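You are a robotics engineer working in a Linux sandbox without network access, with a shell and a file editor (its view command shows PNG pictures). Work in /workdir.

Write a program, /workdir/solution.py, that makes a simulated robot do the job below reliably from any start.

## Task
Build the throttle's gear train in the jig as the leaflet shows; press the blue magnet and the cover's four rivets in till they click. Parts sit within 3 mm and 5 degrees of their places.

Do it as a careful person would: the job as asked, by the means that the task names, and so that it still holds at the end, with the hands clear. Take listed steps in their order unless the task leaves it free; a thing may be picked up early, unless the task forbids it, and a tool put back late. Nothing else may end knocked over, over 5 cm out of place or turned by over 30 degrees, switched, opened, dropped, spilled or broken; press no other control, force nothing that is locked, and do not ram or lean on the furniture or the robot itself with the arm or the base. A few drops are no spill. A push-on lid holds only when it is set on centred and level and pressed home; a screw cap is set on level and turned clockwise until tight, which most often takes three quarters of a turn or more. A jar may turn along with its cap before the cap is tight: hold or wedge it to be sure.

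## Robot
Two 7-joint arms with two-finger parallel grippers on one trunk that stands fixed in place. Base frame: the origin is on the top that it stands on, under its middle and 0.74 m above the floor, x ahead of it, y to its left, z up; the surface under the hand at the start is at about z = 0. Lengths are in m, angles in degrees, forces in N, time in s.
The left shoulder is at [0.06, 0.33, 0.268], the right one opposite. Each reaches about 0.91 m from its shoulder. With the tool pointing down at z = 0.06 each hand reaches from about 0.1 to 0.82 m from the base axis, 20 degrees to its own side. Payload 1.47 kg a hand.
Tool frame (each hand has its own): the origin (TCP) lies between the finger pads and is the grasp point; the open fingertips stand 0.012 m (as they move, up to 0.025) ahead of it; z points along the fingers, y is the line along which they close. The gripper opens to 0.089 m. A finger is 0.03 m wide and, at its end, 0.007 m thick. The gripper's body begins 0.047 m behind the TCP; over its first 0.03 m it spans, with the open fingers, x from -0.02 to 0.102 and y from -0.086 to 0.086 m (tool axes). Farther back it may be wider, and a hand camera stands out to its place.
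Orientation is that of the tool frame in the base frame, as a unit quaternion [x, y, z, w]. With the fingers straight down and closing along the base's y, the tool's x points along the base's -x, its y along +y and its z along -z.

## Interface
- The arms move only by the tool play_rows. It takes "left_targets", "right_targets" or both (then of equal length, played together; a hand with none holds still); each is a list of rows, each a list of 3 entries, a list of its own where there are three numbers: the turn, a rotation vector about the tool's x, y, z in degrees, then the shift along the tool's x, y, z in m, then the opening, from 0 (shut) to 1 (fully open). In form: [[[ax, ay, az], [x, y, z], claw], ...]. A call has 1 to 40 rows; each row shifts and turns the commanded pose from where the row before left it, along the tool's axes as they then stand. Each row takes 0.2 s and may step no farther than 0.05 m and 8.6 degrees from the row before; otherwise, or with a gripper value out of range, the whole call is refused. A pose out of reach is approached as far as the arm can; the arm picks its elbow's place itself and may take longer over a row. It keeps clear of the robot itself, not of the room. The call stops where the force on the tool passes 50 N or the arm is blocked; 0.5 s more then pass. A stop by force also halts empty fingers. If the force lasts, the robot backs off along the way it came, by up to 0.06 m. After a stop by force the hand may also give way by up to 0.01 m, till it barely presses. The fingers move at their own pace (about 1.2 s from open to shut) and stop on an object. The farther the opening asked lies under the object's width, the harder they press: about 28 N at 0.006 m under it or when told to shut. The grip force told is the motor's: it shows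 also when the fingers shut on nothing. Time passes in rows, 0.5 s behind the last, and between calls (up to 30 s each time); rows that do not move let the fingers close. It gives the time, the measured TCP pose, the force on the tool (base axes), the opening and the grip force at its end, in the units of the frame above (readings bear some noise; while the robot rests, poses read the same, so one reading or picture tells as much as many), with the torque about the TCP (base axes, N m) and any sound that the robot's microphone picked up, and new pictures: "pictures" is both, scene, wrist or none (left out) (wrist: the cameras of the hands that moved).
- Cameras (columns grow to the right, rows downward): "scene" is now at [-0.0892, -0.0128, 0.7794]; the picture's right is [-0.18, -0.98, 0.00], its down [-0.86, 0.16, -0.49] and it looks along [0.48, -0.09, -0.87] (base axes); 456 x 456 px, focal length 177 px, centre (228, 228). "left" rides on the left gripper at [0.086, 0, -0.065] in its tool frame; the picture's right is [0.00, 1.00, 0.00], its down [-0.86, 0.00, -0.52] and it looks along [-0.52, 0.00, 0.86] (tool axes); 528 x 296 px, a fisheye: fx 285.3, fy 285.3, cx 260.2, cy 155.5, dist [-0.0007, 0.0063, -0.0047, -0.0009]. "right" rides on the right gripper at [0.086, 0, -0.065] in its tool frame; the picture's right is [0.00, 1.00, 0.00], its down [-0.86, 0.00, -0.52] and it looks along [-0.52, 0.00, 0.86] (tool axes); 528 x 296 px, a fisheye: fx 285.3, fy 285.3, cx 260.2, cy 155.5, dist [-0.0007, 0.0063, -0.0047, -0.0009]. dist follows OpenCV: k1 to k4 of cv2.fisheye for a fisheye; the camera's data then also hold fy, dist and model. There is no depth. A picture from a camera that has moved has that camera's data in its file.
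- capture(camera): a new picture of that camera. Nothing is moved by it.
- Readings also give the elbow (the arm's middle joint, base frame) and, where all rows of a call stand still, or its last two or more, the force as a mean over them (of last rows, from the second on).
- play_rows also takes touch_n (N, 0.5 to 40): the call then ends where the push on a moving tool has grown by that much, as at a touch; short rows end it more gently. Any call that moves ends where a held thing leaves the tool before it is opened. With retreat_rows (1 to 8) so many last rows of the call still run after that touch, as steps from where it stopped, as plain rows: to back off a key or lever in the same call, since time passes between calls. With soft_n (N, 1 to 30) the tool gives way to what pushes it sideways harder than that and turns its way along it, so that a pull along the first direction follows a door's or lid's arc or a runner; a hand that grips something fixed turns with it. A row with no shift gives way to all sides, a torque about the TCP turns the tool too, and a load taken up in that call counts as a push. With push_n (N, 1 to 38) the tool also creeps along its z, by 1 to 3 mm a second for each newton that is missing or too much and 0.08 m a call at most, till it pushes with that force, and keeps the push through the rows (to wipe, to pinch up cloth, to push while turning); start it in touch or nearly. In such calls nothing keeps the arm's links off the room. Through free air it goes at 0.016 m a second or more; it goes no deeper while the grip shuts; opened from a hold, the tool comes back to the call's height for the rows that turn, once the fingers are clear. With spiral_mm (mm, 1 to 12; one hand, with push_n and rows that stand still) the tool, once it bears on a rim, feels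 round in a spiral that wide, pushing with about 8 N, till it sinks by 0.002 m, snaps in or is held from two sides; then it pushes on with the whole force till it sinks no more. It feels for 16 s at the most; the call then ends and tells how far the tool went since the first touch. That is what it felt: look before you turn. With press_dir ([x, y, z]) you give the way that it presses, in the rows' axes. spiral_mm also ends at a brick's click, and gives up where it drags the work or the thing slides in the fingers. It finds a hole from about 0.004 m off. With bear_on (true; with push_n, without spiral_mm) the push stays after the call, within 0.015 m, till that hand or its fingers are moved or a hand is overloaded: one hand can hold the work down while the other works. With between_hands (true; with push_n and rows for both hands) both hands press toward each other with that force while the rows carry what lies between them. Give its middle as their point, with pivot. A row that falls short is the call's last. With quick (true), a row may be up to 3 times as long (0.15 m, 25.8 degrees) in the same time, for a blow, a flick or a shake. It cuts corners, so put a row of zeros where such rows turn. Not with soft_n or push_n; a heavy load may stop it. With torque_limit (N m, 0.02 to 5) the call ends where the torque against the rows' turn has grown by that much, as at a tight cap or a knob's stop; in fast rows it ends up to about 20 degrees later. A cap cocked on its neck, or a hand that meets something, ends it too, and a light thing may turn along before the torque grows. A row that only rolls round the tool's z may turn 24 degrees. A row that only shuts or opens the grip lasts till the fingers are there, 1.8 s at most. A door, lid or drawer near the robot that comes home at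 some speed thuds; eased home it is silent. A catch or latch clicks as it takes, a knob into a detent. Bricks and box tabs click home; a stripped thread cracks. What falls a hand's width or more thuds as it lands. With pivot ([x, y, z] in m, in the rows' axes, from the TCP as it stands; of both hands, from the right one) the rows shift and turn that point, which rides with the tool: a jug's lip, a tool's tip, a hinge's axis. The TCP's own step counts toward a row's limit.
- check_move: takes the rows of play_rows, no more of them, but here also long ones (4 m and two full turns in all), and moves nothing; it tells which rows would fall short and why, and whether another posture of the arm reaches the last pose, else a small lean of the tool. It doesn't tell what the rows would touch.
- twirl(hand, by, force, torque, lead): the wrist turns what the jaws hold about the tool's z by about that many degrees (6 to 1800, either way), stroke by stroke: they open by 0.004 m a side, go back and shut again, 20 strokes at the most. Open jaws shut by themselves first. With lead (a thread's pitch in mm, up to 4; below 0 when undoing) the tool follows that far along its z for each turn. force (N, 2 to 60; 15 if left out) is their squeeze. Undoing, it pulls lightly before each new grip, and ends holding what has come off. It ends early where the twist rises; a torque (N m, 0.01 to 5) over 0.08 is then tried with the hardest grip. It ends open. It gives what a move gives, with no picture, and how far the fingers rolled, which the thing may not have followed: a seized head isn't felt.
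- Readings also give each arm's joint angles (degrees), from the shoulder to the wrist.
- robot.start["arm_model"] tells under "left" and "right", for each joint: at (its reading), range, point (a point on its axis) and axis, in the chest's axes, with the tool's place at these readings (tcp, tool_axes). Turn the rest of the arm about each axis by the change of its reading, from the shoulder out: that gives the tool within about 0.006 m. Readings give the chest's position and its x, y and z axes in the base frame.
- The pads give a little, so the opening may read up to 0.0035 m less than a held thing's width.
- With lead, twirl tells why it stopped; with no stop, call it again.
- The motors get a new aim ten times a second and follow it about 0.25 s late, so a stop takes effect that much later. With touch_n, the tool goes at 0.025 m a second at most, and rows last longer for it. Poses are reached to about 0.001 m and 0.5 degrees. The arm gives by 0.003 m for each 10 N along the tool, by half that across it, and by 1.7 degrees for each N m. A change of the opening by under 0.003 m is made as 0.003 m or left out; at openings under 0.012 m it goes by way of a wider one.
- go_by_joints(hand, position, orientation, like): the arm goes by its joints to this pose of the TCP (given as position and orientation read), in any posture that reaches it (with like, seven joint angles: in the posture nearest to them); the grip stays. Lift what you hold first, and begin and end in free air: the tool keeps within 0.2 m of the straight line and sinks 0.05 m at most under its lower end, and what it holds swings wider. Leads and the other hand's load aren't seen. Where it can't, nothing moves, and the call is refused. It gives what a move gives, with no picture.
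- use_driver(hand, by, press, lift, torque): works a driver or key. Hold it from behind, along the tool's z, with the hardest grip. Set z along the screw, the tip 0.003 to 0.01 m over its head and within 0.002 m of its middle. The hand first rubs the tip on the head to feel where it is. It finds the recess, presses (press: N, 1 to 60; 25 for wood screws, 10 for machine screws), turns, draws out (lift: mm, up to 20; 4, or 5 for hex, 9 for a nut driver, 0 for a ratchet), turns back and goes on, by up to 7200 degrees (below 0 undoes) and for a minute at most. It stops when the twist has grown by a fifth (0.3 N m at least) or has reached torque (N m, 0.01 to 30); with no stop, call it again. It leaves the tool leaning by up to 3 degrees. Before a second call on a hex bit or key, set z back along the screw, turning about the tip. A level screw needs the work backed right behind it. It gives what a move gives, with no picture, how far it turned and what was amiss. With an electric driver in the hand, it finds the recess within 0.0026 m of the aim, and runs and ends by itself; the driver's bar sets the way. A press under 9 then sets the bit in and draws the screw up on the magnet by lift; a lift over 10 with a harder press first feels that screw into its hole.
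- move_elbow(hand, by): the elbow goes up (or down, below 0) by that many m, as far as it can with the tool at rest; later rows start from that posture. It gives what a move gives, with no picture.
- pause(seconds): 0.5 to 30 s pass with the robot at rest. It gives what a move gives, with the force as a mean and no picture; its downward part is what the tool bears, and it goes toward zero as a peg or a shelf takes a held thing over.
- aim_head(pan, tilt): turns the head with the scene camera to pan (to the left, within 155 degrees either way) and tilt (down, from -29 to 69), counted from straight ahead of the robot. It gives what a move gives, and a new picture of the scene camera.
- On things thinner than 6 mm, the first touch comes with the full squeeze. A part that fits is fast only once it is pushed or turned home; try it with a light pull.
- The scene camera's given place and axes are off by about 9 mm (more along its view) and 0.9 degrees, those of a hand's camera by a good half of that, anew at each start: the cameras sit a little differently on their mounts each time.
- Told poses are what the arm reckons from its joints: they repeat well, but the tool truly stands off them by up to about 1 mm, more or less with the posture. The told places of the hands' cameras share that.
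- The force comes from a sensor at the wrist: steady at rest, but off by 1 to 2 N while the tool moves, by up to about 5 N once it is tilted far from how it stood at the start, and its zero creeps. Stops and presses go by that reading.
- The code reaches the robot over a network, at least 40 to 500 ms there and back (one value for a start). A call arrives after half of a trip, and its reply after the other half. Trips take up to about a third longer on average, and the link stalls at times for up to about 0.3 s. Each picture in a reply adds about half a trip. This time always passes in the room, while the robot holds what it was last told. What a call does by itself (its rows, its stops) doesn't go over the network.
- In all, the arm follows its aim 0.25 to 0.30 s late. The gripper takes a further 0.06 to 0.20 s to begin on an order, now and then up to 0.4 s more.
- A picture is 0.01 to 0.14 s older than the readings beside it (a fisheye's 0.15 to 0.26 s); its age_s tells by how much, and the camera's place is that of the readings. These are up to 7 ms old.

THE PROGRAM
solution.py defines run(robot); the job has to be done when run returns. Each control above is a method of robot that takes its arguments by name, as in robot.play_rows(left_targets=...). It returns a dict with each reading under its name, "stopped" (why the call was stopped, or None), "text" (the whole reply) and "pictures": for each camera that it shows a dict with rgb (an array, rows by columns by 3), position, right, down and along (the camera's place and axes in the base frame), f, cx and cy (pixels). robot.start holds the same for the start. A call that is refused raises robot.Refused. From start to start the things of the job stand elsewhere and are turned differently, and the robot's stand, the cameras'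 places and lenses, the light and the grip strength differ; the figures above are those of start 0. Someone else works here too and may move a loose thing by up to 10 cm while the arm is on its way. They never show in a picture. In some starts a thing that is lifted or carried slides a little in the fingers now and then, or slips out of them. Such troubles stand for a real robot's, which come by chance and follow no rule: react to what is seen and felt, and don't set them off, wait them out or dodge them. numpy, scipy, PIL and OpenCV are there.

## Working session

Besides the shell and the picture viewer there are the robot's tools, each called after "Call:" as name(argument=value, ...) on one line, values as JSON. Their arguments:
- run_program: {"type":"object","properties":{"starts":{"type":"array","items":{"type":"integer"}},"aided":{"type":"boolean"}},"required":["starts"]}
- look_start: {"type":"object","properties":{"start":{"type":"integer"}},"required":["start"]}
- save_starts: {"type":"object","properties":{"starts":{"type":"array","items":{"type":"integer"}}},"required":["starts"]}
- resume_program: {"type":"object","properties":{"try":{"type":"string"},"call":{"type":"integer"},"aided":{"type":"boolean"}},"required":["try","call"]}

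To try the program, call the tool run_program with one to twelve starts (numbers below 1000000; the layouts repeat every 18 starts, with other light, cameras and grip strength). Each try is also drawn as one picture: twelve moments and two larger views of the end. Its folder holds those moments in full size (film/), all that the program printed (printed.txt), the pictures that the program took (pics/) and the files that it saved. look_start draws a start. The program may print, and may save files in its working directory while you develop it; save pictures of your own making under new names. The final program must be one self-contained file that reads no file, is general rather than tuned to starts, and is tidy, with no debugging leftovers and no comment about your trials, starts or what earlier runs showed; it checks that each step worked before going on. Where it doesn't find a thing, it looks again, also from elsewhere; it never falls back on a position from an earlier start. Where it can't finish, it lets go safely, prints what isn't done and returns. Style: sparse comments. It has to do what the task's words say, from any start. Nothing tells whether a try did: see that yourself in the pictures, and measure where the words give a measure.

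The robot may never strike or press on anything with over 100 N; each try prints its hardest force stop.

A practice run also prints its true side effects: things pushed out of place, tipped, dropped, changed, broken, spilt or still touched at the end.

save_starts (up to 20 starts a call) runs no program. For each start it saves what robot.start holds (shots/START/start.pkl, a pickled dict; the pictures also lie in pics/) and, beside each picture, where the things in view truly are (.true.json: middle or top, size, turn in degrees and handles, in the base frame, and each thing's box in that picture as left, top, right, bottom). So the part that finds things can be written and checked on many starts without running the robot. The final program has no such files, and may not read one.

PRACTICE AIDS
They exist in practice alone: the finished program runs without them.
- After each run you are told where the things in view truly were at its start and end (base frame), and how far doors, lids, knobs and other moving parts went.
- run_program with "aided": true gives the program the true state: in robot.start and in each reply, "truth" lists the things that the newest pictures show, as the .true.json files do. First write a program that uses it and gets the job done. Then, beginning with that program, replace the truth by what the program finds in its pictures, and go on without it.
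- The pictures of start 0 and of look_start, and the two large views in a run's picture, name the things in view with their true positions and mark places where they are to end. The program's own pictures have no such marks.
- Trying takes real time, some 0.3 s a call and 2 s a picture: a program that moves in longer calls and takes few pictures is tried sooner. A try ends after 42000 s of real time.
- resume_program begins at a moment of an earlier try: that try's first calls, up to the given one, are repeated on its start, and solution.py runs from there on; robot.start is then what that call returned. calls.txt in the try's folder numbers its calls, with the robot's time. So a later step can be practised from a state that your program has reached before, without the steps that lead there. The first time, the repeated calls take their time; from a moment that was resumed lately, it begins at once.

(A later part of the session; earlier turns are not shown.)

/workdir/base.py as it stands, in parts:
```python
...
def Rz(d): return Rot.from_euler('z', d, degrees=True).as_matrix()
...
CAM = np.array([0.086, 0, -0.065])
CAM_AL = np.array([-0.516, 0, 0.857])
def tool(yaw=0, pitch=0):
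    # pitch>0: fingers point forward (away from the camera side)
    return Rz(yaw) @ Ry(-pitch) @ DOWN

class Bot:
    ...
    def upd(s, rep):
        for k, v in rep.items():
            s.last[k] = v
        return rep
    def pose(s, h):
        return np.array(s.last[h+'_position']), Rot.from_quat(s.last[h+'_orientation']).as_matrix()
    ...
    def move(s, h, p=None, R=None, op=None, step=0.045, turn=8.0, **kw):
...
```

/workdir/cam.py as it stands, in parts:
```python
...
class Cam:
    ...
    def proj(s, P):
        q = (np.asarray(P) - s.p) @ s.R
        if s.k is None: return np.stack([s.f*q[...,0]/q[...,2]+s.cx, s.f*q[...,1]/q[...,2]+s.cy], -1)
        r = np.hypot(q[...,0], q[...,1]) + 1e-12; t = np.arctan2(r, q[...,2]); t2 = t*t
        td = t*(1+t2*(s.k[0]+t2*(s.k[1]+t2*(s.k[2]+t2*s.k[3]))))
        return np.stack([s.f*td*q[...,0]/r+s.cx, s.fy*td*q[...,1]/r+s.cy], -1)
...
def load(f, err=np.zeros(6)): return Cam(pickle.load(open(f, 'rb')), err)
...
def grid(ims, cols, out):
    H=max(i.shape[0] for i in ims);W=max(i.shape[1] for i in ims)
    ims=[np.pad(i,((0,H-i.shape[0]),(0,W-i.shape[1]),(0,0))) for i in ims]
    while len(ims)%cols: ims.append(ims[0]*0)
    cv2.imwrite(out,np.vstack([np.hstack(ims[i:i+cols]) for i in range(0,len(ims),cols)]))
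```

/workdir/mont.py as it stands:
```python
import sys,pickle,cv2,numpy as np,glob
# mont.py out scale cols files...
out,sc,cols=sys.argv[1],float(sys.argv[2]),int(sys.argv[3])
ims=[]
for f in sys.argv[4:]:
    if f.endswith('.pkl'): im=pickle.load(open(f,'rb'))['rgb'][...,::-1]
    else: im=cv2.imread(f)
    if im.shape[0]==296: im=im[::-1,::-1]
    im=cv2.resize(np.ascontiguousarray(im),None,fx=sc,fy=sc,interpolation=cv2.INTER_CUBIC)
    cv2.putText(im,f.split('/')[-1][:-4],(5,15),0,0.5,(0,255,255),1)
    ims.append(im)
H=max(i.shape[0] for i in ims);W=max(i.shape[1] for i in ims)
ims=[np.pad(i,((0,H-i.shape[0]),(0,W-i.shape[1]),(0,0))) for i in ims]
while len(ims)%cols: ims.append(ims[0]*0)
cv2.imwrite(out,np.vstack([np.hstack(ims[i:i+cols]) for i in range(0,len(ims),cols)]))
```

View /workdir/v/a.png

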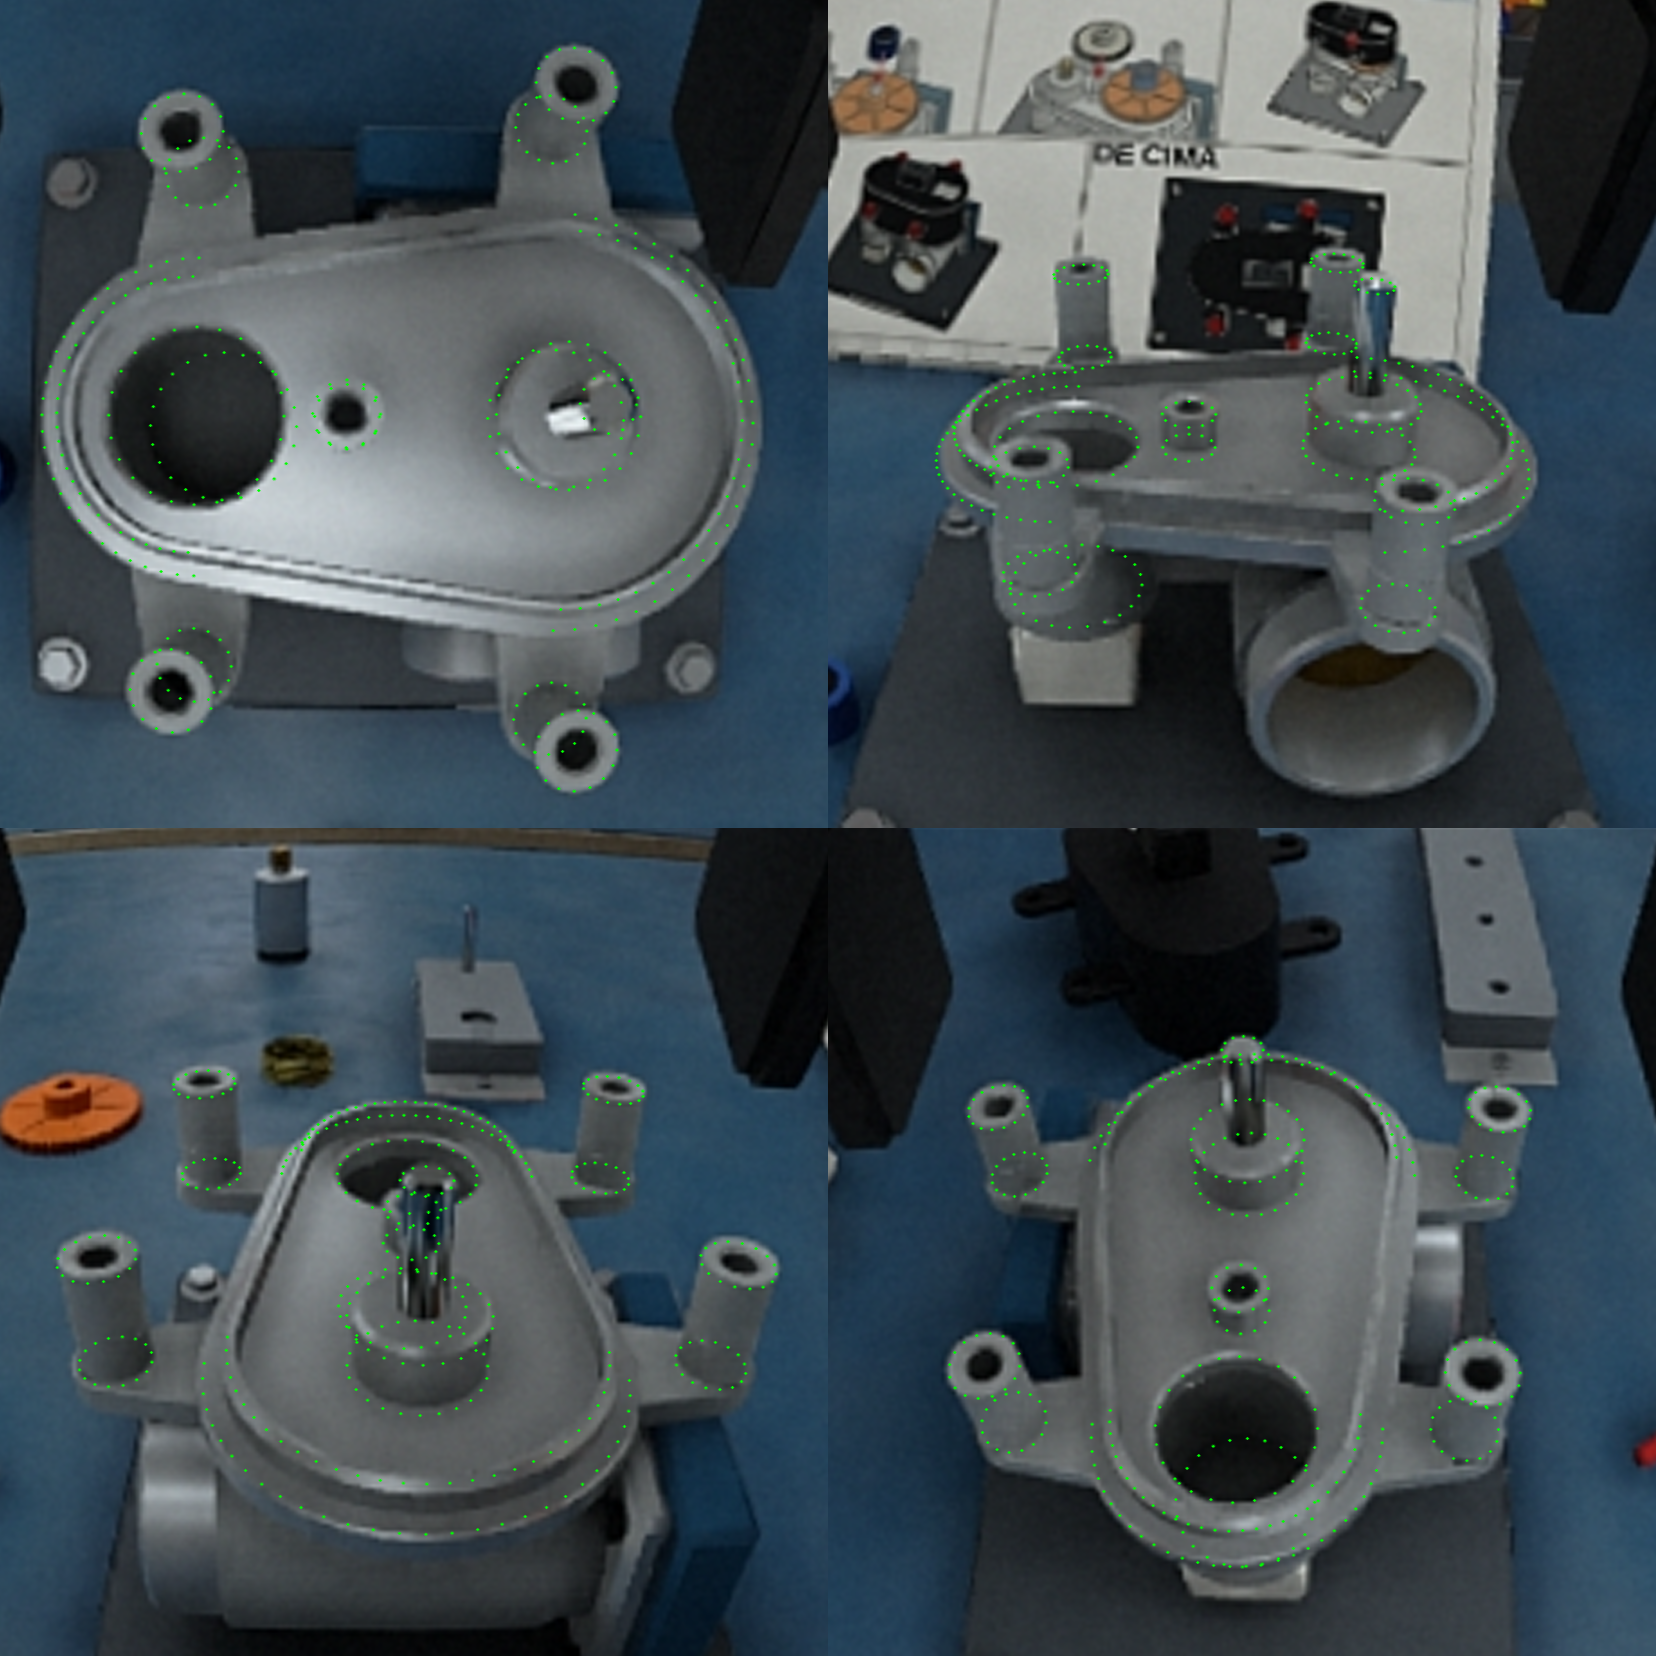

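```bash
cd /workdir
cat > kin.py <<'EOF'
class Chain:
    def __init__(s, start, h):
        m = start['arm_model'][h]
        A = np.array(start['chest axes']).T; c = np.array(start['chest position'])
        s.q0 = np.array(m['at']); s.lim = np.array(m['range'])
        s.pt = np.array(m['point']) @ A.T + c; s.ax = np.array(m['axis']) @ A.T
        s.ax /= np.linalg.norm(s.ax, axis=1, keepdims=True)
        s.p0 = A @ m['tcp'] + c; s.R0 = Rot.from_matrix(A @ np.array(m['tool_axes']).T).as_matrix()
    def fk(s, q):
        Rs = Rot.from_rotvec(s.ax*np.radians(np.asarray(q)-s.q0)[:, None]).as_matrix()
        R = np.eye(3); t = np.zeros(3); pts = []; axs = []
        for i in range(7):
            pts.append(R@s.pt[i]+t); axs.append(R@s.ax[i])
            t = t+R@(s.pt[i]-Rs[i]@s.pt[i]); R = R@Rs[i]
        return R@s.p0+t, R@s.R0, np.array(pts), np.array(axs)
    def ik(s, p, R, q, pref=None):
        q = np.array(q, float); pref = q.copy() if pref is None else np.array(pref, float)
        for it in range(100):
            pp, RR, pts, axs = s.fk(q)
            e = np.r_[p-pp, 0.3*Rot.from_matrix(R@RR.T).as_rotvec()]
            J = np.vstack([np.cross(axs, pp-pts).T, 0.3*axs.T])
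            Ji = J.T@np.linalg.inv(J@J.T+1e-5*np.eye(6))
            dq = np.degrees(Ji@e)+(np.eye(7)-Ji@J)@(np.array([0,0,1,0,0,0,0])*(pref-q))*0.5
            dq *= min(1, 15/np.abs(dq).max()); q += dq
            if np.abs(dq).max() < 0.01: break
        return q, np.linalg.norm(e)
EOF
cat > ex3.py <<'EOF'
def run(robot):
    b = Bot(robot)
    K = {h: Chain(robot.start, h) for h in ('left', 'right')}
    def go(h, p, R, q7=None):
        q0 = np.array(b.last[h+'_joint angles']); q0[2] = 0; q0[4] = 0
        sh = K[h].pt[0]; az = np.degrees(np.arctan2(p[1]-sh[1], p[0]-sh[0])); q0[0] = az if h == 'right' else -az
        if q7 is not None: q0[6] = q7
        q, e = K[h].ik(np.array(p), R, q0)
        t = b.last['t']
        try:
            rep = b.upd(robot.go_by_joints(hand=h, position=list(map(float, p)), orientation=Rot.from_matrix(R).as_quat().tolist(), like=q.tolist()))
        except robot.Refused as ex:
            print('REFUSED', ex, np.round(q)); return
        print('go', h, p, 'like', np.round(q, 1), e, 'got', rep[h+'_joint angles'], 'err', np.round((b.pose(h)[0]-p)*1e3, 1), 'dt', rep['t']-t, 'fk err', np.round((K[h].fk(rep[h+'_joint angles'])[0]-b.pose(h)[0])*1e3, 1))
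        return rep
    rep = go('left', [0.3, 0.12, 0.3], tool(90)); print(rep['text']); print(rep.keys())
    tgt = np.array([0.3, 0.12, 0.36])
    R = tool(90, 59)
    cam = tgt - R @ CAM_AL*0.3
    R = R @ Rz(0)
    go('right', [0.3, -0.15, 0.33], tool(45, 0))
    go('right', cam - R @ CAM, R, 170)
    def snap(n):
        b.snap('right', n)
        d = pickle.load(open(f'x_{n}.pkl', 'rb')); d['otcp'], d['oR'] = b.pose('left'); d['ow'] = b.last['left_gripper_width']; pickle.dump(d, open(f'x_{n}.pkl', 'wb'))
    for yaw in (90, 180, 270):
        b.move('left', [0.3, 0.12, 0.3], tool(yaw))
        for op in (1, 0.4, 0):
            b.move('left', op=op); snap(f'grip_{yaw}_{int(op*10)}')
    go('right', [0.3, -0.25, 0.3], tool(0))
    # fingertip height against opening
    go('left', [0.2, 0.0, 0.1], tool(0))
    h = 'right'
    go(h, [0.45, -0.36, 0.08], tool(0))
    for op in (1, 0.8, 0.6, 0.45, 0.3, 0.2, 0.1, 0):
        b.move(h, op=op)
        b.move(h, [0.45, -0.36, 0.03 - 0.01*op**2])
        rep = b.move(h, [0.45, -0.36, 0.005], step=0.001, touch_n=2)
        print('TOUCH', op, rep[h+'_gripper_width'], rep[h+'_position'], rep[h+'_contact_force'])
        rep = b.upd(robot.pause(seconds=0.5)); print('   ', rep[h+'_position'], rep[h+'_contact_force'])
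        b.move(h, [0.45, -0.36, 0.04])
    rep = b.move(h, [0.45, -0.36, 0.005], touch_n=5); print(rep['text'])
    rep = b.upd(robot.play_rows(right_targets=[[[0,0,0],[0,0,0],0]]*10, push_n=20)); print(rep['text'])
    b.move(h, [0.45, -0.36, 0.1])
EOF
cat base.py kin.py ex3.py > solution.py
```

```text
(no output)
```

Call:
run_program(starts=[6])

```text
start 6: the program ran to its end; ended at 102 s after 70 calls; force stops 0; side effects: none; picture: runs/005_start6/film.png
truly, at the start (base frame, m): drive motor middle [0.304, 0.415, 0.032], turned 172.0 degrees; idler axle middle [0.4, 0.345, 0.029], turned -90.0 degrees; coil spring middle [0.321, 0.266, 0.006], turned -63.0 degrees; throttle gear middle [0.231, 0.226, 0.008], turned 176.0 degrees; idler gear middle [0.184, 0.094, 0.014], turned -130.0 degrees; gear cover middle [0.397, -0.183, 0.035], turned -70.0 degrees; magnet rotor middle [0.35, 0.127, 0.007], turned -92.0 degrees; push rivet middle [0.389, 0.177, 0.007], turned 165.0 degrees; push rivet middle [0.24, -0.348, 0.007], turned -145.0 degrees; push rivet middle [0.246, 0.027, 0.007], turned 30.0 degrees; push rivet middle [0.328, -0.296, 0.007], turned -129.0 degrees; gear train leaflet middle [0.641, 0.115, 0.133], turned -101.0 degrees
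truly, at the end (base frame, m): drive motor middle [0.304, 0.415, 0.032], turned 172.0 degrees; coil spring middle [0.321, 0.266, 0.006], turned -63.0 degrees; throttle gear middle [0.231, 0.226, 0.008], turned 176.0 degrees; idler gear middle [0.184, 0.094, 0.014], turned -130.0 degrees; gear cover middle [0.397, -0.183, 0.035], turned -70.0 degrees; magnet rotor middle [0.35, 0.127, 0.007], turned -92.0 degrees; push rivet middle [0.389, 0.177, 0.007], turned 165.0 degrees; push rivet middle [0.24, -0.348, 0.007], turned -145.0 degrees; push rivet middle [0.246, 0.027, 0.007], turned 30.0 degrees; push rivet middle [0.328, -0.296, 0.007], turned -129.0 degrees; gear train leaflet middle [0.641, 0.115, 0.133], turned -101.0 degrees
0.3596, 0.0243] [-0.2, 0.3, -0.2]
move right [ 0.45 -0.36  0.04] err mm [-0.8 -0.3 -0.6] deg 0.00 F [0.0, 0.5, 0.0] J [-5.3, 6.5, 0.7, 145.7, 0.3, 27.6, 174.8] t 96.5
STOP stopped in row 1 (right hand): the force on the tool changed by as much as was asked; the commanded pose now lies on the row's line, as far along as the tool got
move right [ 0.45  -0.36   0.005] err mm [-0.2  0.  19.3] deg 0.00 F [-0.3, 0.5, 0.9] J [-5.1, 9.4, 0.6, 145.6, 0.3, 24.9, 175.0] t 98.3
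t: 98.3
left_position: [0.2006, 0.0003, 0.1]
left_orientation: [-0.001, 1.0, -0.002, -0.001]
left_contact_force: [0.1, -0.1, 0.3]
left_wrist_torque: [0.03, 0.02, 0.01]
left_gripper_width: 0.0
left_grip_force: 22.8
left_joint angles: [8.3, 44.6, 81.0, 123.3, 127.6, -60.9, 118.0]
left_elbow: [0.262, 0.248, 0.4711]
right_position: [0.4498, -0.36, 0.0243]
right_orientation: [-0.003, 1.0, 0.002, 0.002]
right_contact_force: [-0.3, 0.5, 0.9]
right_wrist_torque: [-0.06, -0.02, 0.0]
right_gripper_width: 0.0
right_grip_force: 22.0
right_joint angles: [-5.1, 9.4, 0.6, 145.6, 0.3, 24.9, 175.0]
right_elbow: [0.159, -0.3381, 0.549]
right joints allow a turn about the tool's z of: [0.0, -360.0]
chest position: [0.0001, -0.0, 0.2681]
chest axes: [[1.0, 0.0, 0.0], [0.0, 1.0, 0.0], [0.0, 0.0, 1.0]]
head pan, tilt: [4.5, 61.9]
stopped in row 1 (right hand): the force on the tool changed by as much as was asked; the commanded pose now lies on the row's line, as far along as the tool got
t: 101.0
left_position: [0.2006, 0.0003, 0.1001]
left_orientation: [-0.001, 1.0, -0.002, 0.0]
left_contact_force: [-0.1, 0.0, 0.3]
left_mean force: [0.07, -0.12, 0.22]
left_wrist_torque: [0.01, -0.01, 0.01]
left_gripper_width: 0.0
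left_grip_force: 23.0
left_joint angles: [8.3, 44.6, 81.0, 123.3, 127.6, -60.9, 118.0]
left_elbow: [0.262, 0.248, 0.4711]
right_position: [0.4499, -0.36, 0.0242]
right_orientation: [-0.003, 1.0, 0.002, 0.0]
right_contact_force: [-8.9, 1.0, 20.3]
right_mean force: [-8.25, 1.17, 19.1]
right_wrist_torque: [-0.02, 0.21, -0.01]
right_gripper_width: 0.0
right_grip_force: 22.7
right_joint angles: [-5.0, 9.5, 0.5, 145.5, 0.3, 25.0, 175.0]
right_elbow: [0.16, -0.3381, 0.5479]
right joints allow a turn about the tool's z of: [0.0, -360.0]
chest position: [-0.0, 0.0001, 0.2681]
chest axes: [[1.0, 0.0, 0.0003], [0.0, 1.0, -0.0002], [-0.0003, 0.0002, 1.0]]
head pan, tilt: [4.5, 61.9]
move right [ 0.45 -0.36  0.1 ] err mm [-0.5  0.3 -7.9] deg 0.11 F [0.1, 0.4, -0.4] J [-4.6, -1.8, 0.2, 144.1, 0.3, 37.6, 175.0] t 102.2
```

```bash
cd /workdir; R=runs/005_start6; grep -E "^(go|REF|TOUCH|    |dict_keys|left joints)" $R/printed.txt | cut -c1-330; grep -B1 TOUCH $R/printed.txt | head -4;  python3 mont.py v/a.png 1.2 3 $R/x_grip_90_{10,4,0}.pkl $R/x_grip_180_{10,4,0}.pkl $R/x_grip_270_{10,4,0}.pkl; tail -5 $R/calls.txt | cut -c1-200
```

```text
go left [0.3, 0.12, 0.3] like [ 41.2 -31.5   0.  134.    0.   77.5 -48.8] 1.4073604788090115e-08 got [40.8, -31.6, 0.2, 134.2, 0.2, 77.3, -49.0] err [ 0.5  0.3 -0.6] dt 2.6 fk err [-0.2  0.2  0.1]
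dict_keys(['stopped', 'text', 't', 'left_position', 'left_orientation', 'left_contact_force', 'left_wrist_torque', 'left_gripper_width', 'left_grip_force', 'left_joint angles', 'left_elbow', 'right_position', 'right_orientation', 'right_contact_force', 'right_wrist_torque', 'right_gripper_width', 'right_grip_force', 'right_joint
go right [0.3, -0.15, 0.33] like [  36.9  -35.    -0.   131.5   -0.    83.6 -188.1] 1.3500897892536306e-08 got [63.8, -37.6, -19.0, 131.1, -11.3, 85.1, -175.4] err [-0.4  0.  -0.1] dt 1.6999999999999997 fk err [ 0.3  0.3 -0.1]
go right [ 0.3        -0.08009646  0.3999657 ] like [ 1.340e+01 -4.780e+01 -1.000e-01  1.466e+02  6.010e+01  7.400e+01
go right [0.3, -0.25, 0.3] like [ 18.4 -45.6   0.  142.4   0.   83.2 198.4] 1.6863938367298614e-08 got [-20.0, -52.0, 24.8, 141.4, 19.2, 87.8, 175.4] err [ 0.2 -0.4  0.2] dt 2.8999999999999986 fk err [ 0.5 -0.2  0.4]
go left [0.2, 0.0, 0.1] like [ 67.   -8.6   0.  150.    0.   38.7 247. ] 9.019729083360844e-09 got [8.2, 44.6, 81.1, 123.4, 127.6, -60.9, 118.0] err [0.5 0.5 0.2] dt 3.8000000000000043 fk err [ 0.3  0.4 -0.2]
go right [0.45, -0.36, 0.08] like [-4.500e+00  1.000e-01  0.000e+00  1.444e+02 -0.000e+00  3.540e+01
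TOUCH 1 0.0888 [0.4509, -0.3605, 0.0123] [0.0, 0.3, 0.1]
    [0.4509, -0.3605, 0.0123] [-0.1, 0.2, 0.0]
TOUCH 0.8 0.0708 [0.4504, -0.3596, 0.0185] [-0.3, 0.6, 0.2]
    [0.4504, -0.3596, 0.0186] [-0.3, 0.2, 0.2]
TOUCH 0.6 0.0528 [0.4505, -0.36, 0.0226] [-0.2, 0.5, 0.1]
    [0.4505, -0.36, 0.0226] [0.1, 0.5, 0.1]
TOUCH 0.45 0.04 [0.4504, -0.3601, 0.0242] [0.2, 0.6, 0.8]
    [0.4504, -0.3601, 0.0242] [0.4, 0.7, 1.0]
TOUCH 0.3 0.0268 [0.4504, -0.3594, 0.025] [0.3, 0.6, 0.3]
    [0.4503, -0.3594, 0.025] [0.1, 0.3, 0.3]
TOUCH 0.2 0.018 [0.4501, -0.3594, 0.0252] [0.0, 0.2, 0.1]
    [0.4502, -0.3594, 0.0252] [0.0, 0.3, -0.2]
TOUCH 0.1 0.008 [0.4501, -0.3596, 0.0251] [0.0, 0.5, 0.2]
    [0.4501, -0.3596, 0.0251] [0.0, 0.4, 0.2]
TOUCH 0 0.0 [0.4501, -0.3596, 0.0242] [-0.7, 0.4, 0.5]
    [0.4502, -0.3596, 0.0243] [-0.2, 0.3, -0.2]
move right [ 0.45  -0.36   0.005] err mm [ 0.9 -0.5  7.3] deg 0.11 F [0.0, 0.3, 0.1] J [-7.0, 11.7, 2.3, 145.4, -0.7, 22.8, 176.1] t 48.9
TOUCH 1 0.0888 [0.4509, -0.3605, 0.0123] [0.0, 0.3, 0.1]
--
move right [ 0.45  -0.36   0.005] err mm [ 0.4  0.4 13.5] deg 0.00 F [-0.3, 0.6, 0.2] J [-6.6, 10.5, 2.1, 145.6, -0.4, 23.8, 176.0] t 55.5
66 95.6 s pause
67 96.5 s play_rows
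68 98.3 s play_rows
69 101.0 s play_rows
70 102.2 s play_rows
```

View /workdir/v/a.png

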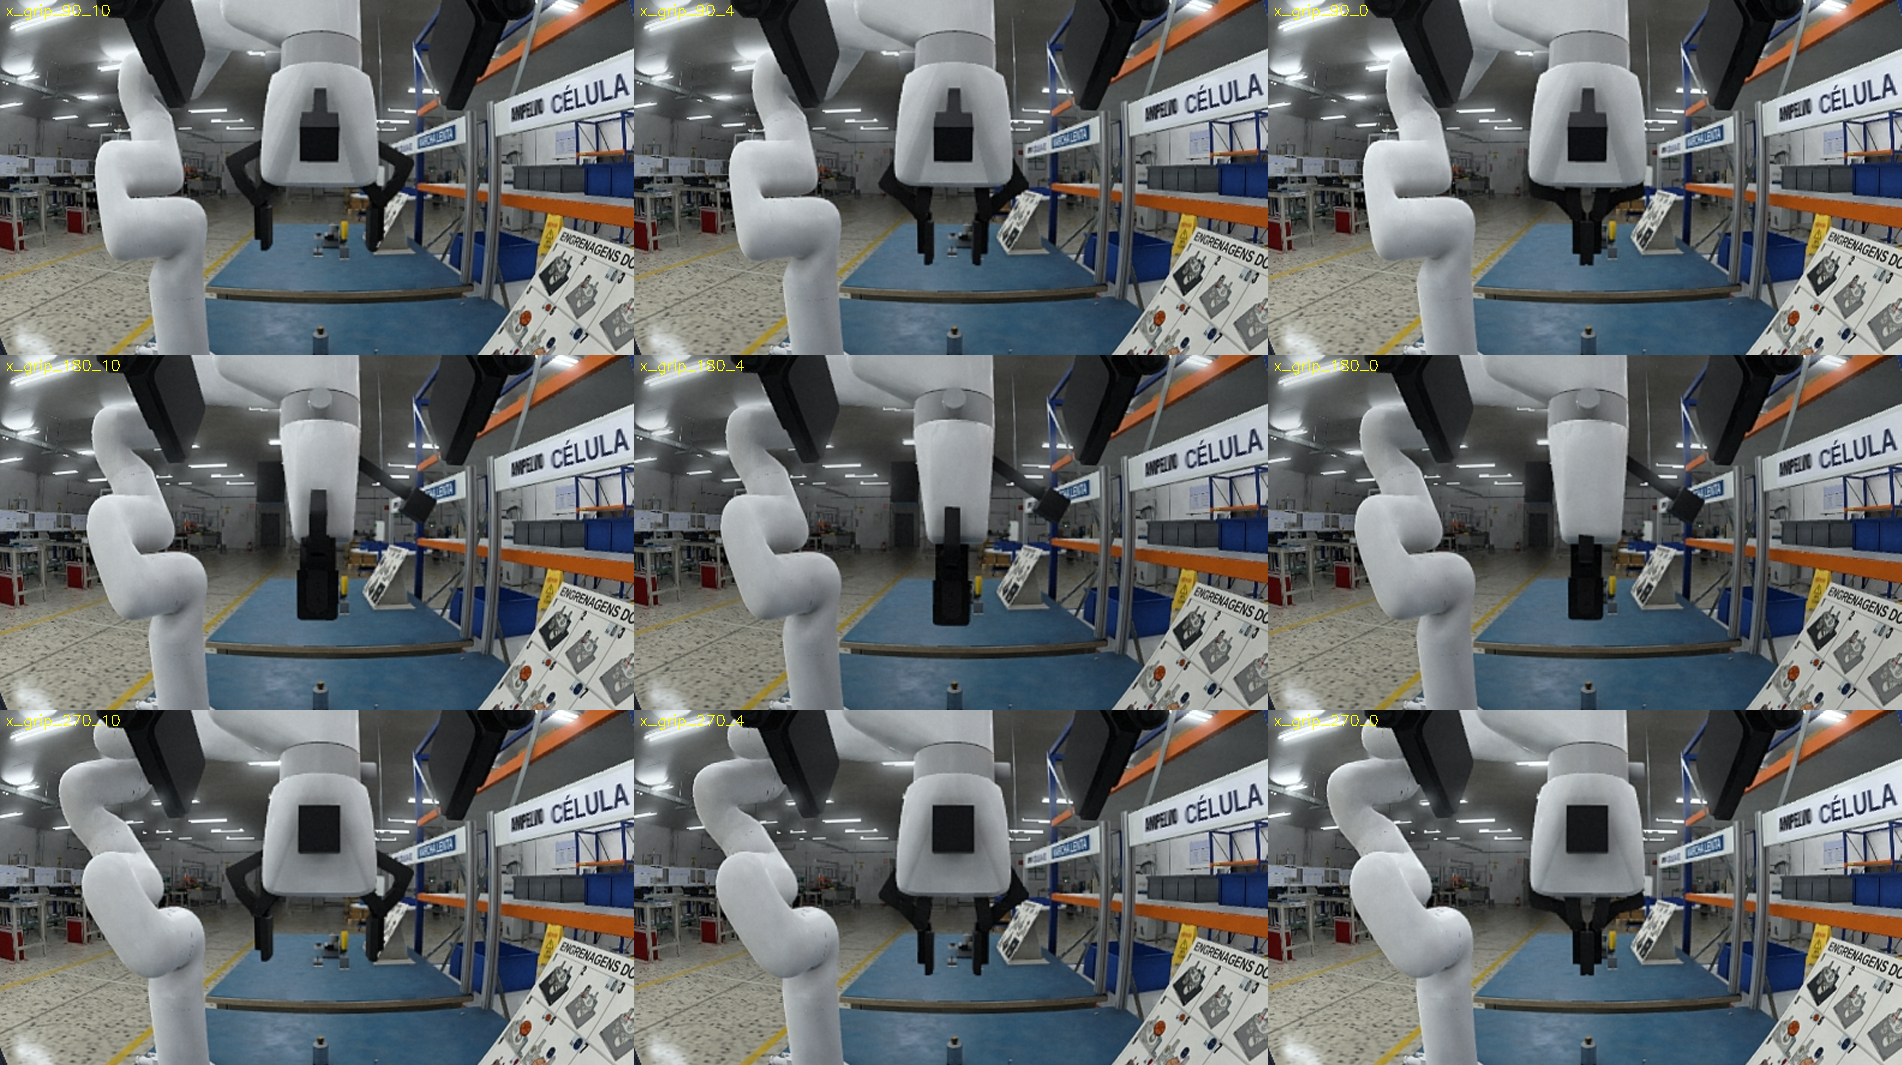

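```bash
cd /workdir
cat > t3.py <<'EOF'
from cam import *
x=np.load('v/x6.npy')
ims=[]
for n,ax in [('90_10',1),('90_4',1),('90_0',1),('180_4',0)]:
    c=load(f'runs/005_start6/x_grip_{n}.pkl',x[:6]); d=c.d
    a=np.arange(-110,110,0.5); z=np.arange(-230,40,0.5); A,Z=np.meshgrid(a,z)
    L=np.zeros(A.shape+(3,)); L[...,ax]=A; L[...,2]=Z
    if ax==1: L[...,0]=0
    uv=c.proj(d['otcp']+L*1e-3@d['oR'].T).astype(np.float32)
    im=cv2.remap(c.rgb,uv[...,0],uv[...,1],cv2.INTER_CUBIC); im=(255*(im/255.)**0.5).astype(np.uint8)[...,::-1].copy()
    for v in range(-100,101,20): cv2.line(im,((v+110)*2,0),((v+110)*2,540),(0,200,0) if v else (0,0,255),1); cv2.putText(im,str(v),((v+110)*2-10,535),0,0.35,(0,255,255))
    for v in range(-220,41,20): cv2.line(im,(0,(v+230)*2),(440,(v+230)*2),(0,200,0) if v else (0,0,255),1); cv2.putText(im,str(v),(0,(v+230)*2),0,0.35,(0,255,255))
    ims.append(im); print(d['ow'])
grid(ims,4,'v/a.png')
EOF
python3 t3.py
```

```text
0.0888
0.0356
0.0
0.0352
```

View /workdir/v/a.png

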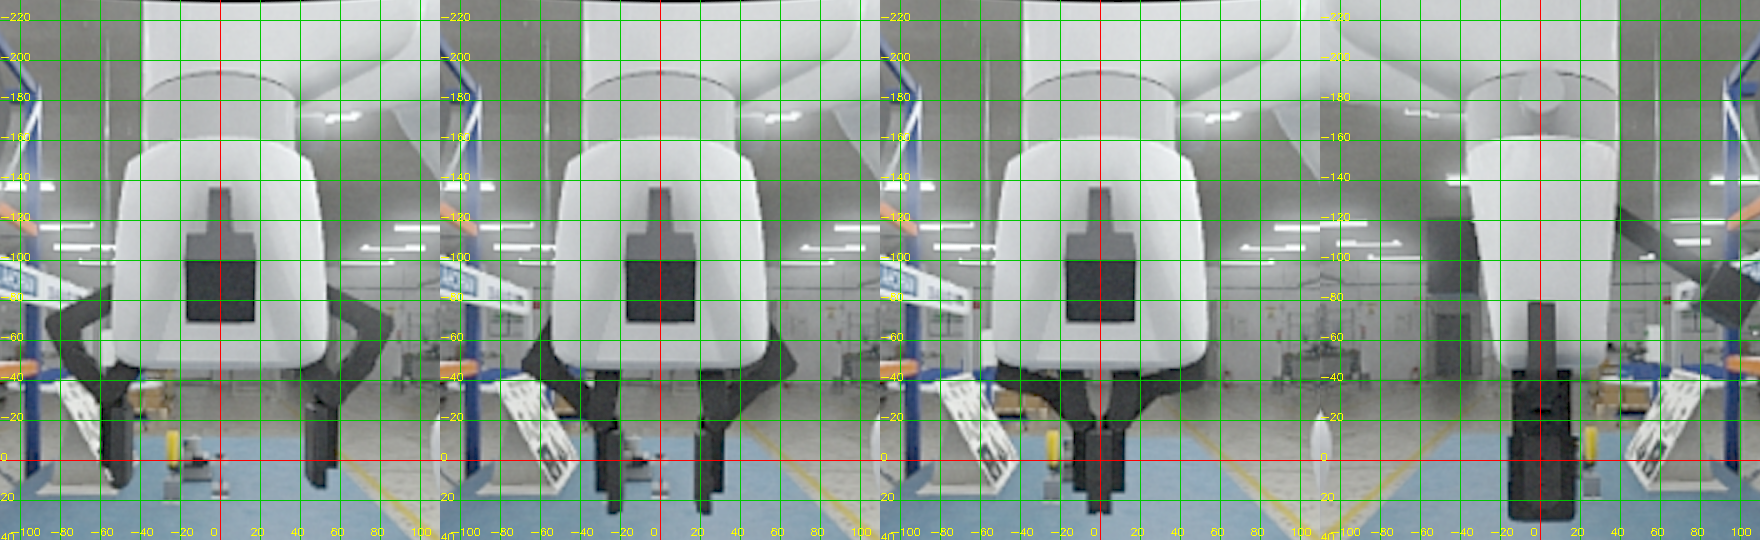

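```bash
cd /workdir
cat > ex4.py <<'EOF'
def run(robot):
    b = Bot(robot)
    K = {h: Chain(robot.start, h) for h in ('left', 'right')}
    b.move('left', [0.3, 0.42, 0.3])
    h = 'right'
    def err(p, R):
        p1, R1 = b.pose(h)
        return p-p1, Rot.from_matrix(R1.T@R).as_rotvec(degrees=True), R1
    for p, R in [([0.36, 0.0, 0.17], tool(0)), ([0.3, 0.06, 0.17], tool(-60)), ([0.42, -0.1, 0.18], tool(-90, 30))]:
        p = np.array(p)
        b.move(h, p, R)
        for i in range(6):
            e, r, R1 = err(p, R)
            b.upd(robot.play_rows(right_targets=[[r.tolist(), (R1.T@e).tolist(), 1]]))
            e, r, R1 = err(p, R); print(' corr', np.round(e*1e3, 2), np.round(r, 2), b.last['t'])
        b.upd(robot.pause(seconds=2)); e, r, R1 = err(p, R); print(' wait', np.round(e*1e3, 2), np.round(r, 2))
        for dz, n in [(-0.002, 1), (-0.002, 1), (-0.002, 1), (-0.002, 1), (-0.001, 8), (0.016, 1), (-0.008, 1), (-0.008, 1), (0.016, 1)]:
            b.upd(robot.play_rows(right_targets=[[[0,0,0], (R1.T@[0,0,dz]).tolist(), 1]]*n)); p = p+[0,0,dz*n]
            e, r, _ = err(p, R); print(' down', dz, n, np.round(e*1e3, 2), np.round(r, 2))
        for d in [0.0002]*5+[-0.0002]*6:
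            b.upd(robot.play_rows(right_targets=[[[0,0,0], (R1.T@[0,d,0]).tolist(), 1]])); p = p+[0,d,0]
            e, r, _ = err(p, R); print(' side', d, np.round(e*1e3, 2), np.round(r, 2))
    print(b.last['right_position'], b.last['right_orientation'])
    rep = robot.check_move(right_targets=[[[0,0,0],[0,0,0.01],1]]); print(rep)
EOF
cat base.py kin.py ex4.py > solution.py
```

```text
(no output)
```

Call:
run_program(starts=[6], aided=true)

```text
start 6: the program ran to its end; ended at 95 s after 86 calls; force stops 0; side effects: none; picture: runs/006_start6/film.png
truly, at the start (base frame, m): drive motor middle [0.304, 0.415, 0.032], turned 172.0 degrees; idler axle middle [0.4, 0.345, 0.029], turned -90.0 degrees; coil spring middle [0.321, 0.266, 0.006], turned -63.0 degrees; throttle gear middle [0.231, 0.226, 0.008], turned 176.0 degrees; idler gear middle [0.184, 0.094, 0.014], turned -130.0 degrees; gear cover middle [0.397, -0.183, 0.035], turned -70.0 degrees; magnet rotor middle [0.35, 0.127, 0.007], turned -92.0 degrees; push rivet middle [0.389, 0.177, 0.007], turned 165.0 degrees; push rivet middle [0.24, -0.348, 0.007], turned -145.0 degrees; push rivet middle [0.246, 0.027, 0.007], turned 30.0 degrees; push rivet middle [0.328, -0.296, 0.007], turned -129.0 degrees; gear train leaflet middle [0.641, 0.115, 0.133], turned -101.0 degrees
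truly, at the end (base frame, m): drive motor middle [0.304, 0.415, 0.032], turned 172.0 degrees; coil spring middle [0.321, 0.266, 0.006], turned -63.0 degrees; throttle gear middle [0.231, 0.226, 0.008], turned 176.0 degrees; idler gear middle [0.184, 0.094, 0.014], turned -130.0 degrees; gear cover middle [0.397, -0.183, 0.035], turned -70.0 degrees; magnet rotor middle [0.35, 0.127, 0.007], turned -92.0 degrees; push rivet middle [0.389, 0.177, 0.007], turned 165.0 degrees; push rivet middle [0.24, -0.348, 0.007], turned -145.0 degrees; push rivet middle [0.246, 0.027, 0.007], turned 30.0 degrees; push rivet middle [0.328, -0.296, 0.007], turned -129.0 degrees; gear train leaflet middle [0.641, 0.115, 0.133], turned -101.0 degrees
[ 0.23 -0.43 -0.06]
 down 0.016 1 [ 0.1  0.3 -0.9] [ 0.31 -0.51 -0.08]
 side 0.0002 [ 0.   0.5 -0.2] [ 0.23 -0.43 -0.06]
 side 0.0002 [ 0.   0.7 -0.3] [ 0.23 -0.43 -0.06]
 side 0.0002 [ 0.1 -0.5 -0.3] [ 0.23 -0.43 -0.06]
 side 0.0002 [ 0.   0.  -0.3] [ 0.23 -0.43 -0.06]
 side 0.0002 [-0.1  0.2 -0.3] [ 0.23 -0.43 -0.06]
 side -0.0002 [-0.1  0.  -0.3] [ 0.23 -0.43 -0.06]
 side -0.0002 [-0.1 -0.2 -0.3] [ 0.23 -0.43 -0.06]
 side -0.0002 [-0.1 -0.4 -0.3] [ 0.23 -0.43 -0.06]
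 side -0.0002 [-0.1 -0.6 -0.3] [ 0.23 -0.43 -0.06]
 side -0.0002 [-0.4  0.5 -0.3] [ 0.23 -0.43 -0.06]
 side -0.0002 [-0.3  0.3 -0.3] [ 0.23 -0.43 -0.06]
[0.4203, -0.1005, 0.1803] [0.684, 0.684, -0.179, 0.182]
{'stopped': None, 'text': 'every row is in reach', 'every row is in reach': '', 'truth': [{'name': 'drive motor', 'centre': [0.304, 0.415, 0.032], 'size': [0.03, 0.03, 0.064], 'yaw': 172.0, 'tilt': 0, 'foot_top_z': [0.0, 0.064]}, {'name': 'idler axle', 'centre': [0.4, 0.345, 0.029], 'size': [0.006, 0.006, 0.046], 'yaw': -90.0, 'tilt': 0, 'foot_top_z': [0.006, 0.052]}, {'name': 'coil spring', 'centre': [0.321, 0.266, 0.006], 'size': [0.032, 0.032, 0.012], 'yaw': -63.0, 'tilt': 0, 'foot_top_z': [0.0, 0.012]}, {'name': 'throttle gear', 'centre': [0.231, 0.226, 0.008], 'size': [0.057, 0.057, 0.016], 'yaw': 176.0, 'tilt': 0, 'foot_top_z': [0.0, 0.016]}, {'name': 'idler gear', 'centre': [0.184, 0.094, 0.014], 'size': [0.041, 0.041, 0.027], 'yaw': -130.0, 'tilt': 0, 'foot_top_z': [0.0, 0.027]}, {'name': 'gear cover', 'centre': [0.397, -0.183, 0.035], 'size': [0.125, 0.121, 0.069], 'yaw': -70.0, 'tilt': 0, 'foot_top_z': [0.0, 0.069]}, {'name': 'magnet rotor', 'centre': [0.35, 0.127, 0.007], 'size': [0.02, 0.02, 0.013], 'yaw': -92.0, 'tilt': 0, 'foot_top_z': [0.0, 0.013]}, {'name': 'push rivet', 'centre': [0.389, 0.177, 0.007], 'size': [0.014, 0.014, 0.026], 'yaw': 165.0, 'tilt': 90, 'foot_top_z': [0.0, 0.014]}, {'name': 'push rivet', 'centre': [0.24, -0.348, 0.007], 'size': [0.014, 0.014, 0.026], 'yaw': -145.0, 'tilt': 90, 'foot_top_z': [0.0, 0.014]}, {'name': 'push rivet', 'centre': [0.246, 0.027, 0.007], 'size': [0.014, 0.014, 0.026], 'yaw': 30.0, 'tilt': 90, 'foot_top_z': [0.0, 0.014]}, {'name': 'push rivet', 'centre': [0.328, -0.296, 0.007], 'size': [0.014, 0.014, 0.026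], 'yaw': -129.0, 'tilt': 90, 'foot_top_z': [0.0, 0.014]}, {'name': 'gear train leaflet', 'centre': [0.641, 0.115, 0.133], 'size': [0.42, 0.193, 0.265], 'yaw': -101.0, 'tilt': 0, 'foot_top_z': [0.0, 0.265]}], 'pictures': {}}
```

```bash
cd /workdir; cut -c1-260 runs/006_start6/printed.txt | tr -s ' '
```

```text
move left [0.3 0.42 0.3 ] err mm [-0.3 -0.7 -0.2] deg 0.38 F [0.1, 0.1, -0.1] J [48.2, -67.1, -37.9, 138.7, -35.1, 100.7, -156.2] t 1.7
move right [0.36 0. 0.17] err mm [0.4 0.2 0.3] deg 0.41 F [0.0, 0.3, 0.1] J [45.8, -0.3, 2.0, 127.3, -0.2, 53.2, -132.3] t 3.2
 corr [0. 0.5 0.3] [ 0.34 0. -0.46] 4.2
 corr [0.1 0.4 0.4] [-0.23 0. 0.23] 5.2
 corr [ 0.1 -0.8 -0.9] [ 0.23 0. -0.34] 6.1
 corr [0.1 0.2 0.5] [-0.23 0. 0.23] 7.1
 corr [-0.1 0.1 0.1] [0.34 0. 0.11] 8.1
 corr [0. 0. 0.3] [-0.23 0. 0.23] 9.0
 wait [-0.1 0. 0.1] [-0.23 0. 0.11]
 down -0.002 1 [0.1 0.1 0.3] [-0.23 0. 0.11]
 down -0.002 1 [-0.1 -0.1 -0.1] [-0.23 0. 0.11]
 down -0.002 1 [-0.3 -0.3 -0.3] [-0.11 0. 0.11]
 down -0.002 1 [-0.4 -0.4 -0.5] [-0.11 0. 0.11]
 down -0.001 8 [ 0.3 -0.2 -0.4] [-0.23 0. 0.11]
 down 0.016 1 [ 0.7 0.3 -0.1] [-0.11 0. 0.11]
 down -0.008 1 [ 0.5 -0.4 -0.5] [-0.23 0. 0.23]
 down -0.008 1 [ 0.3 -0.2 -0.4] [-0.23 0. 0.23]
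 down 0.016 1 [ 0.1 -0.2 -0.1] [-0.11 0. 0.11]
 side 0.0002 [ 0.1 0.4 -0.5] [-0.23 0. 0.11]
 side 0.0002 [ 0.2 -0.1 -0.3] [-0.23 0. 0.23]
 side 0.0002 [ 0. 0.3 -0.3] [-0.23 0. 0.23]
 side 0.0002 [ 0. 0.5 -0.3] [-0.23 0. 0.11]
 side 0.0002 [ 0. 0.7 -0.3] [-0.23 0. 0.23]
 side -0.0002 [ 0. 0.5 -0.3] [-0.23 0. 0.11]
 side -0.0002 [ 0. 0.3 -0.3] [-0.23 0. 0.11]
 side -0.0002 [ 0. 0.1 -0.3] [-0.23 0. 0.23]
 side -0.0002 [ 0. -0.1 -0.3] [-0.23 0. 0.11]
 side -0.0002 [ 0. -0.3 -0.3] [-0.23 0. 0.11]
 side -0.0002 [ 0.1 0.4 -0.3] [-0.11 0. 0.11]
move right [0.3 0.06 0.17] err mm [-0.1 1.2 -0.1] deg 0.28 F [-0.5, 0.3, 0.3] J [49.9, 2.1, 8.7, 124.5, -0.5, 53.7, -61.0] t 34.8
 corr [ 0. 0.6 -0.1] [-0.02 -0.26 0.1 ] 35.8
 corr [ 0. 0.5 -0.4] [-0.02 -0.26 0.1 ] 36.7
 corr [ 0. -0.2 0.5] [ 0.23 0.4 -0.51] 37.7
 corr [-0.4 -0.4 -0.5] [-0.14 0.21 0.1 ] 38.6
 corr [-0.1 0. -0.1] [-0.02 -0.26 -0. ] 39.6
 corr [ 0. -0.2 -0.2] [-0.02 -0.26 0.1 ] 40.5
 wait [ 0. -0.2 -0.1] [-0.02 -0.26 0.1 ]
 down -0.002 1 [-0.1 0.1 0.3] [-0.02 -0.26 0.1 ]
 down -0.002 1 [0. 0.1 0.3] [-0.02 -0.26 0.1 ]
 down -0.002 1 [-0.1 0.3 0.3] [-0.02 -0.26 0.1 ]
 down -0.002 1 [0. 0. 0.5] [-0.02 -0.26 0.1 ]
 down -0.001 8 [-0.3 0.1 0.5] [-0.02 -0.26 0.1 ]
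 down 0.016 1 [0.3 0.6 0.5] [-0.02 -0.26 0.1 ]
 down -0.008 1 [ 0. -0.1 -0.1] [-0.02 -0.26 0.1 ]
 down -0.008 1 [ 0.8 -0.1 0.5] [-0.02 -0.26 0.1 ]
 down 0.016 1 [0.5 0.1 0.2] [-0.02 -0.26 0.1 ]
 side 0.0002 [0.1 0.4 0.5] [-0.02 -0.26 0.1 ]
 side 0.0002 [ 0.5 -0.2 0.4] [-0.02 -0.26 0.1 ]
 side 0.0002 [ 0.5 -0. 0.5] [-0.02 -0.26 0.1 ]
 side 0.0002 [0.5 0.2 0.5] [-0.02 -0.26 0.1 ]
 side 0.0002 [0.5 0.4 0.5] [-0.02 -0.26 0.1 ]
 side -0.0002 [0.5 0.2 0.5] [-0.02 -0.26 0.1 ]
 side -0.0002 [ 0.5 -0. 0.5] [-0.02 -0.26 0.1 ]
 side -0.0002 [ 0.5 -0.2 0.5] [-0.02 -0.26 0.1 ]
 side -0.0002 [ 0.5 -0.4 0.5] [-0.02 -0.26 0.1 ]
 side -0.0002 [0. 0.5 0.4] [-0.02 -0.26 -0. ]
 side -0.0002 [0. 0.2 0.4] [-0.02 -0.26 0.1 ]
move right [ 0.42 -0.1 0.18] err mm [-0.3 -0.7 1.4] deg 0.30 F [-0.2, 0.5, 0.1] J [42.7, 10.4, 1.3, 112.7, -21.8, 79.5, -37.4] t 65.9
 corr [-0.8 -1.4 1. ] [-0.04 0.08 0.18] 66.9
 corr [0.7 0.2 0. ] [-0.04 0.08 0.18] 67.8
 corr [-0.2 -0.2 -0.1] [ 0.31 -0. -0.08] 68.8
 corr [-0.4 0. -0.3] [-0.32 0.08 -0.25] 69.8
 corr [0.6 0.2 0.3] [-0.11 0.16 0.2 ] 70.7
 corr [-0.2 0.3 -0.1] [ 0.31 -0.51 -0.08] 71.8
 wait [-0.1 0.2 0. ] [ 0.31 -0.51 -0.08]
 down -0.002 1 [-0.1 0.4 -1. ] [ 0.21 -0.41 -0.14]
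 down -0.002 1 [-0.2 0.4 -0.5] [ 0.21 -0.41 -0.14]
 down -0.002 1 [-0.2 0.2 -0.5] [ 0.21 -0.41 -0.14]
 down -0.002 1 [-0.3 0.4 -0.5] [ 0.21 -0.41 -0.14]
 down -0.001 8 [ 0.1 -0.1 -0.2] [ 0.21 -0.41 -0.14]
 down 0.016 1 [ 0.1 0.4 -0.1] [ 0.31 -0.51 -0.08]
 down -0.008 1 [-0.4 -0.1 -0.5] [ 0.23 -0.43 -0.06]
 down -0.008 1 [ 0.3 0.7 -0.1] [ 0.23 -0.43 -0.06]
 down 0.016 1 [ 0.1 0.3 -0.9] [ 0.31 -0.51 -0.08]
 side 0.0002 [ 0. 0.5 -0.2] [ 0.23 -0.43 -0.06]
 side 0.0002 [ 0. 0.7 -0.3] [ 0.23 -0.43 -0.06]
 side 0.0002 [ 0.1 -0.5 -0.3] [ 0.23 -0.43 -0.06]
 side 0.0002 [ 0. 0. -0.3] [ 0.23 -0.43 -0.06]
 side 0.0002 [-0.1 0.2 -0.3] [ 0.23 -0.43 -0.06]
 side -0.0002 [-0.1 0. -0.3] [ 0.23 -0.43 -0.06]
 side -0.0002 [-0.1 -0.2 -0.3] [ 0.23 -0.43 -0.06]
 side -0.0002 [-0.1 -0.4 -0.3] [ 0.23 -0.43 -0.06]
 side -0.0002 [-0.1 -0.6 -0.3] [ 0.23 -0.43 -0.06]
 side -0.0002 [-0.4 0.5 -0.3] [ 0.23 -0.43 -0.06]
 side -0.0002 [-0.3 0.3 -0.3] [ 0.23 -0.43 -0.06]
[0.4203, -0.1005, 0.1803] [0.684, 0.684, -0.179, 0.182]
{'stopped': None, 'text': 'every row is in reach', 'every row is in reach': '', 'truth': [{'name': 'drive motor', 'centre': [0.304, 0.415, 0.032], 'size': [0.03, 0.03, 0.064], 'yaw': 172.0, 'tilt': 0, 'foot_top_z': [0.0, 0.064]}, {'name': 'idler axle', 'centre
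```

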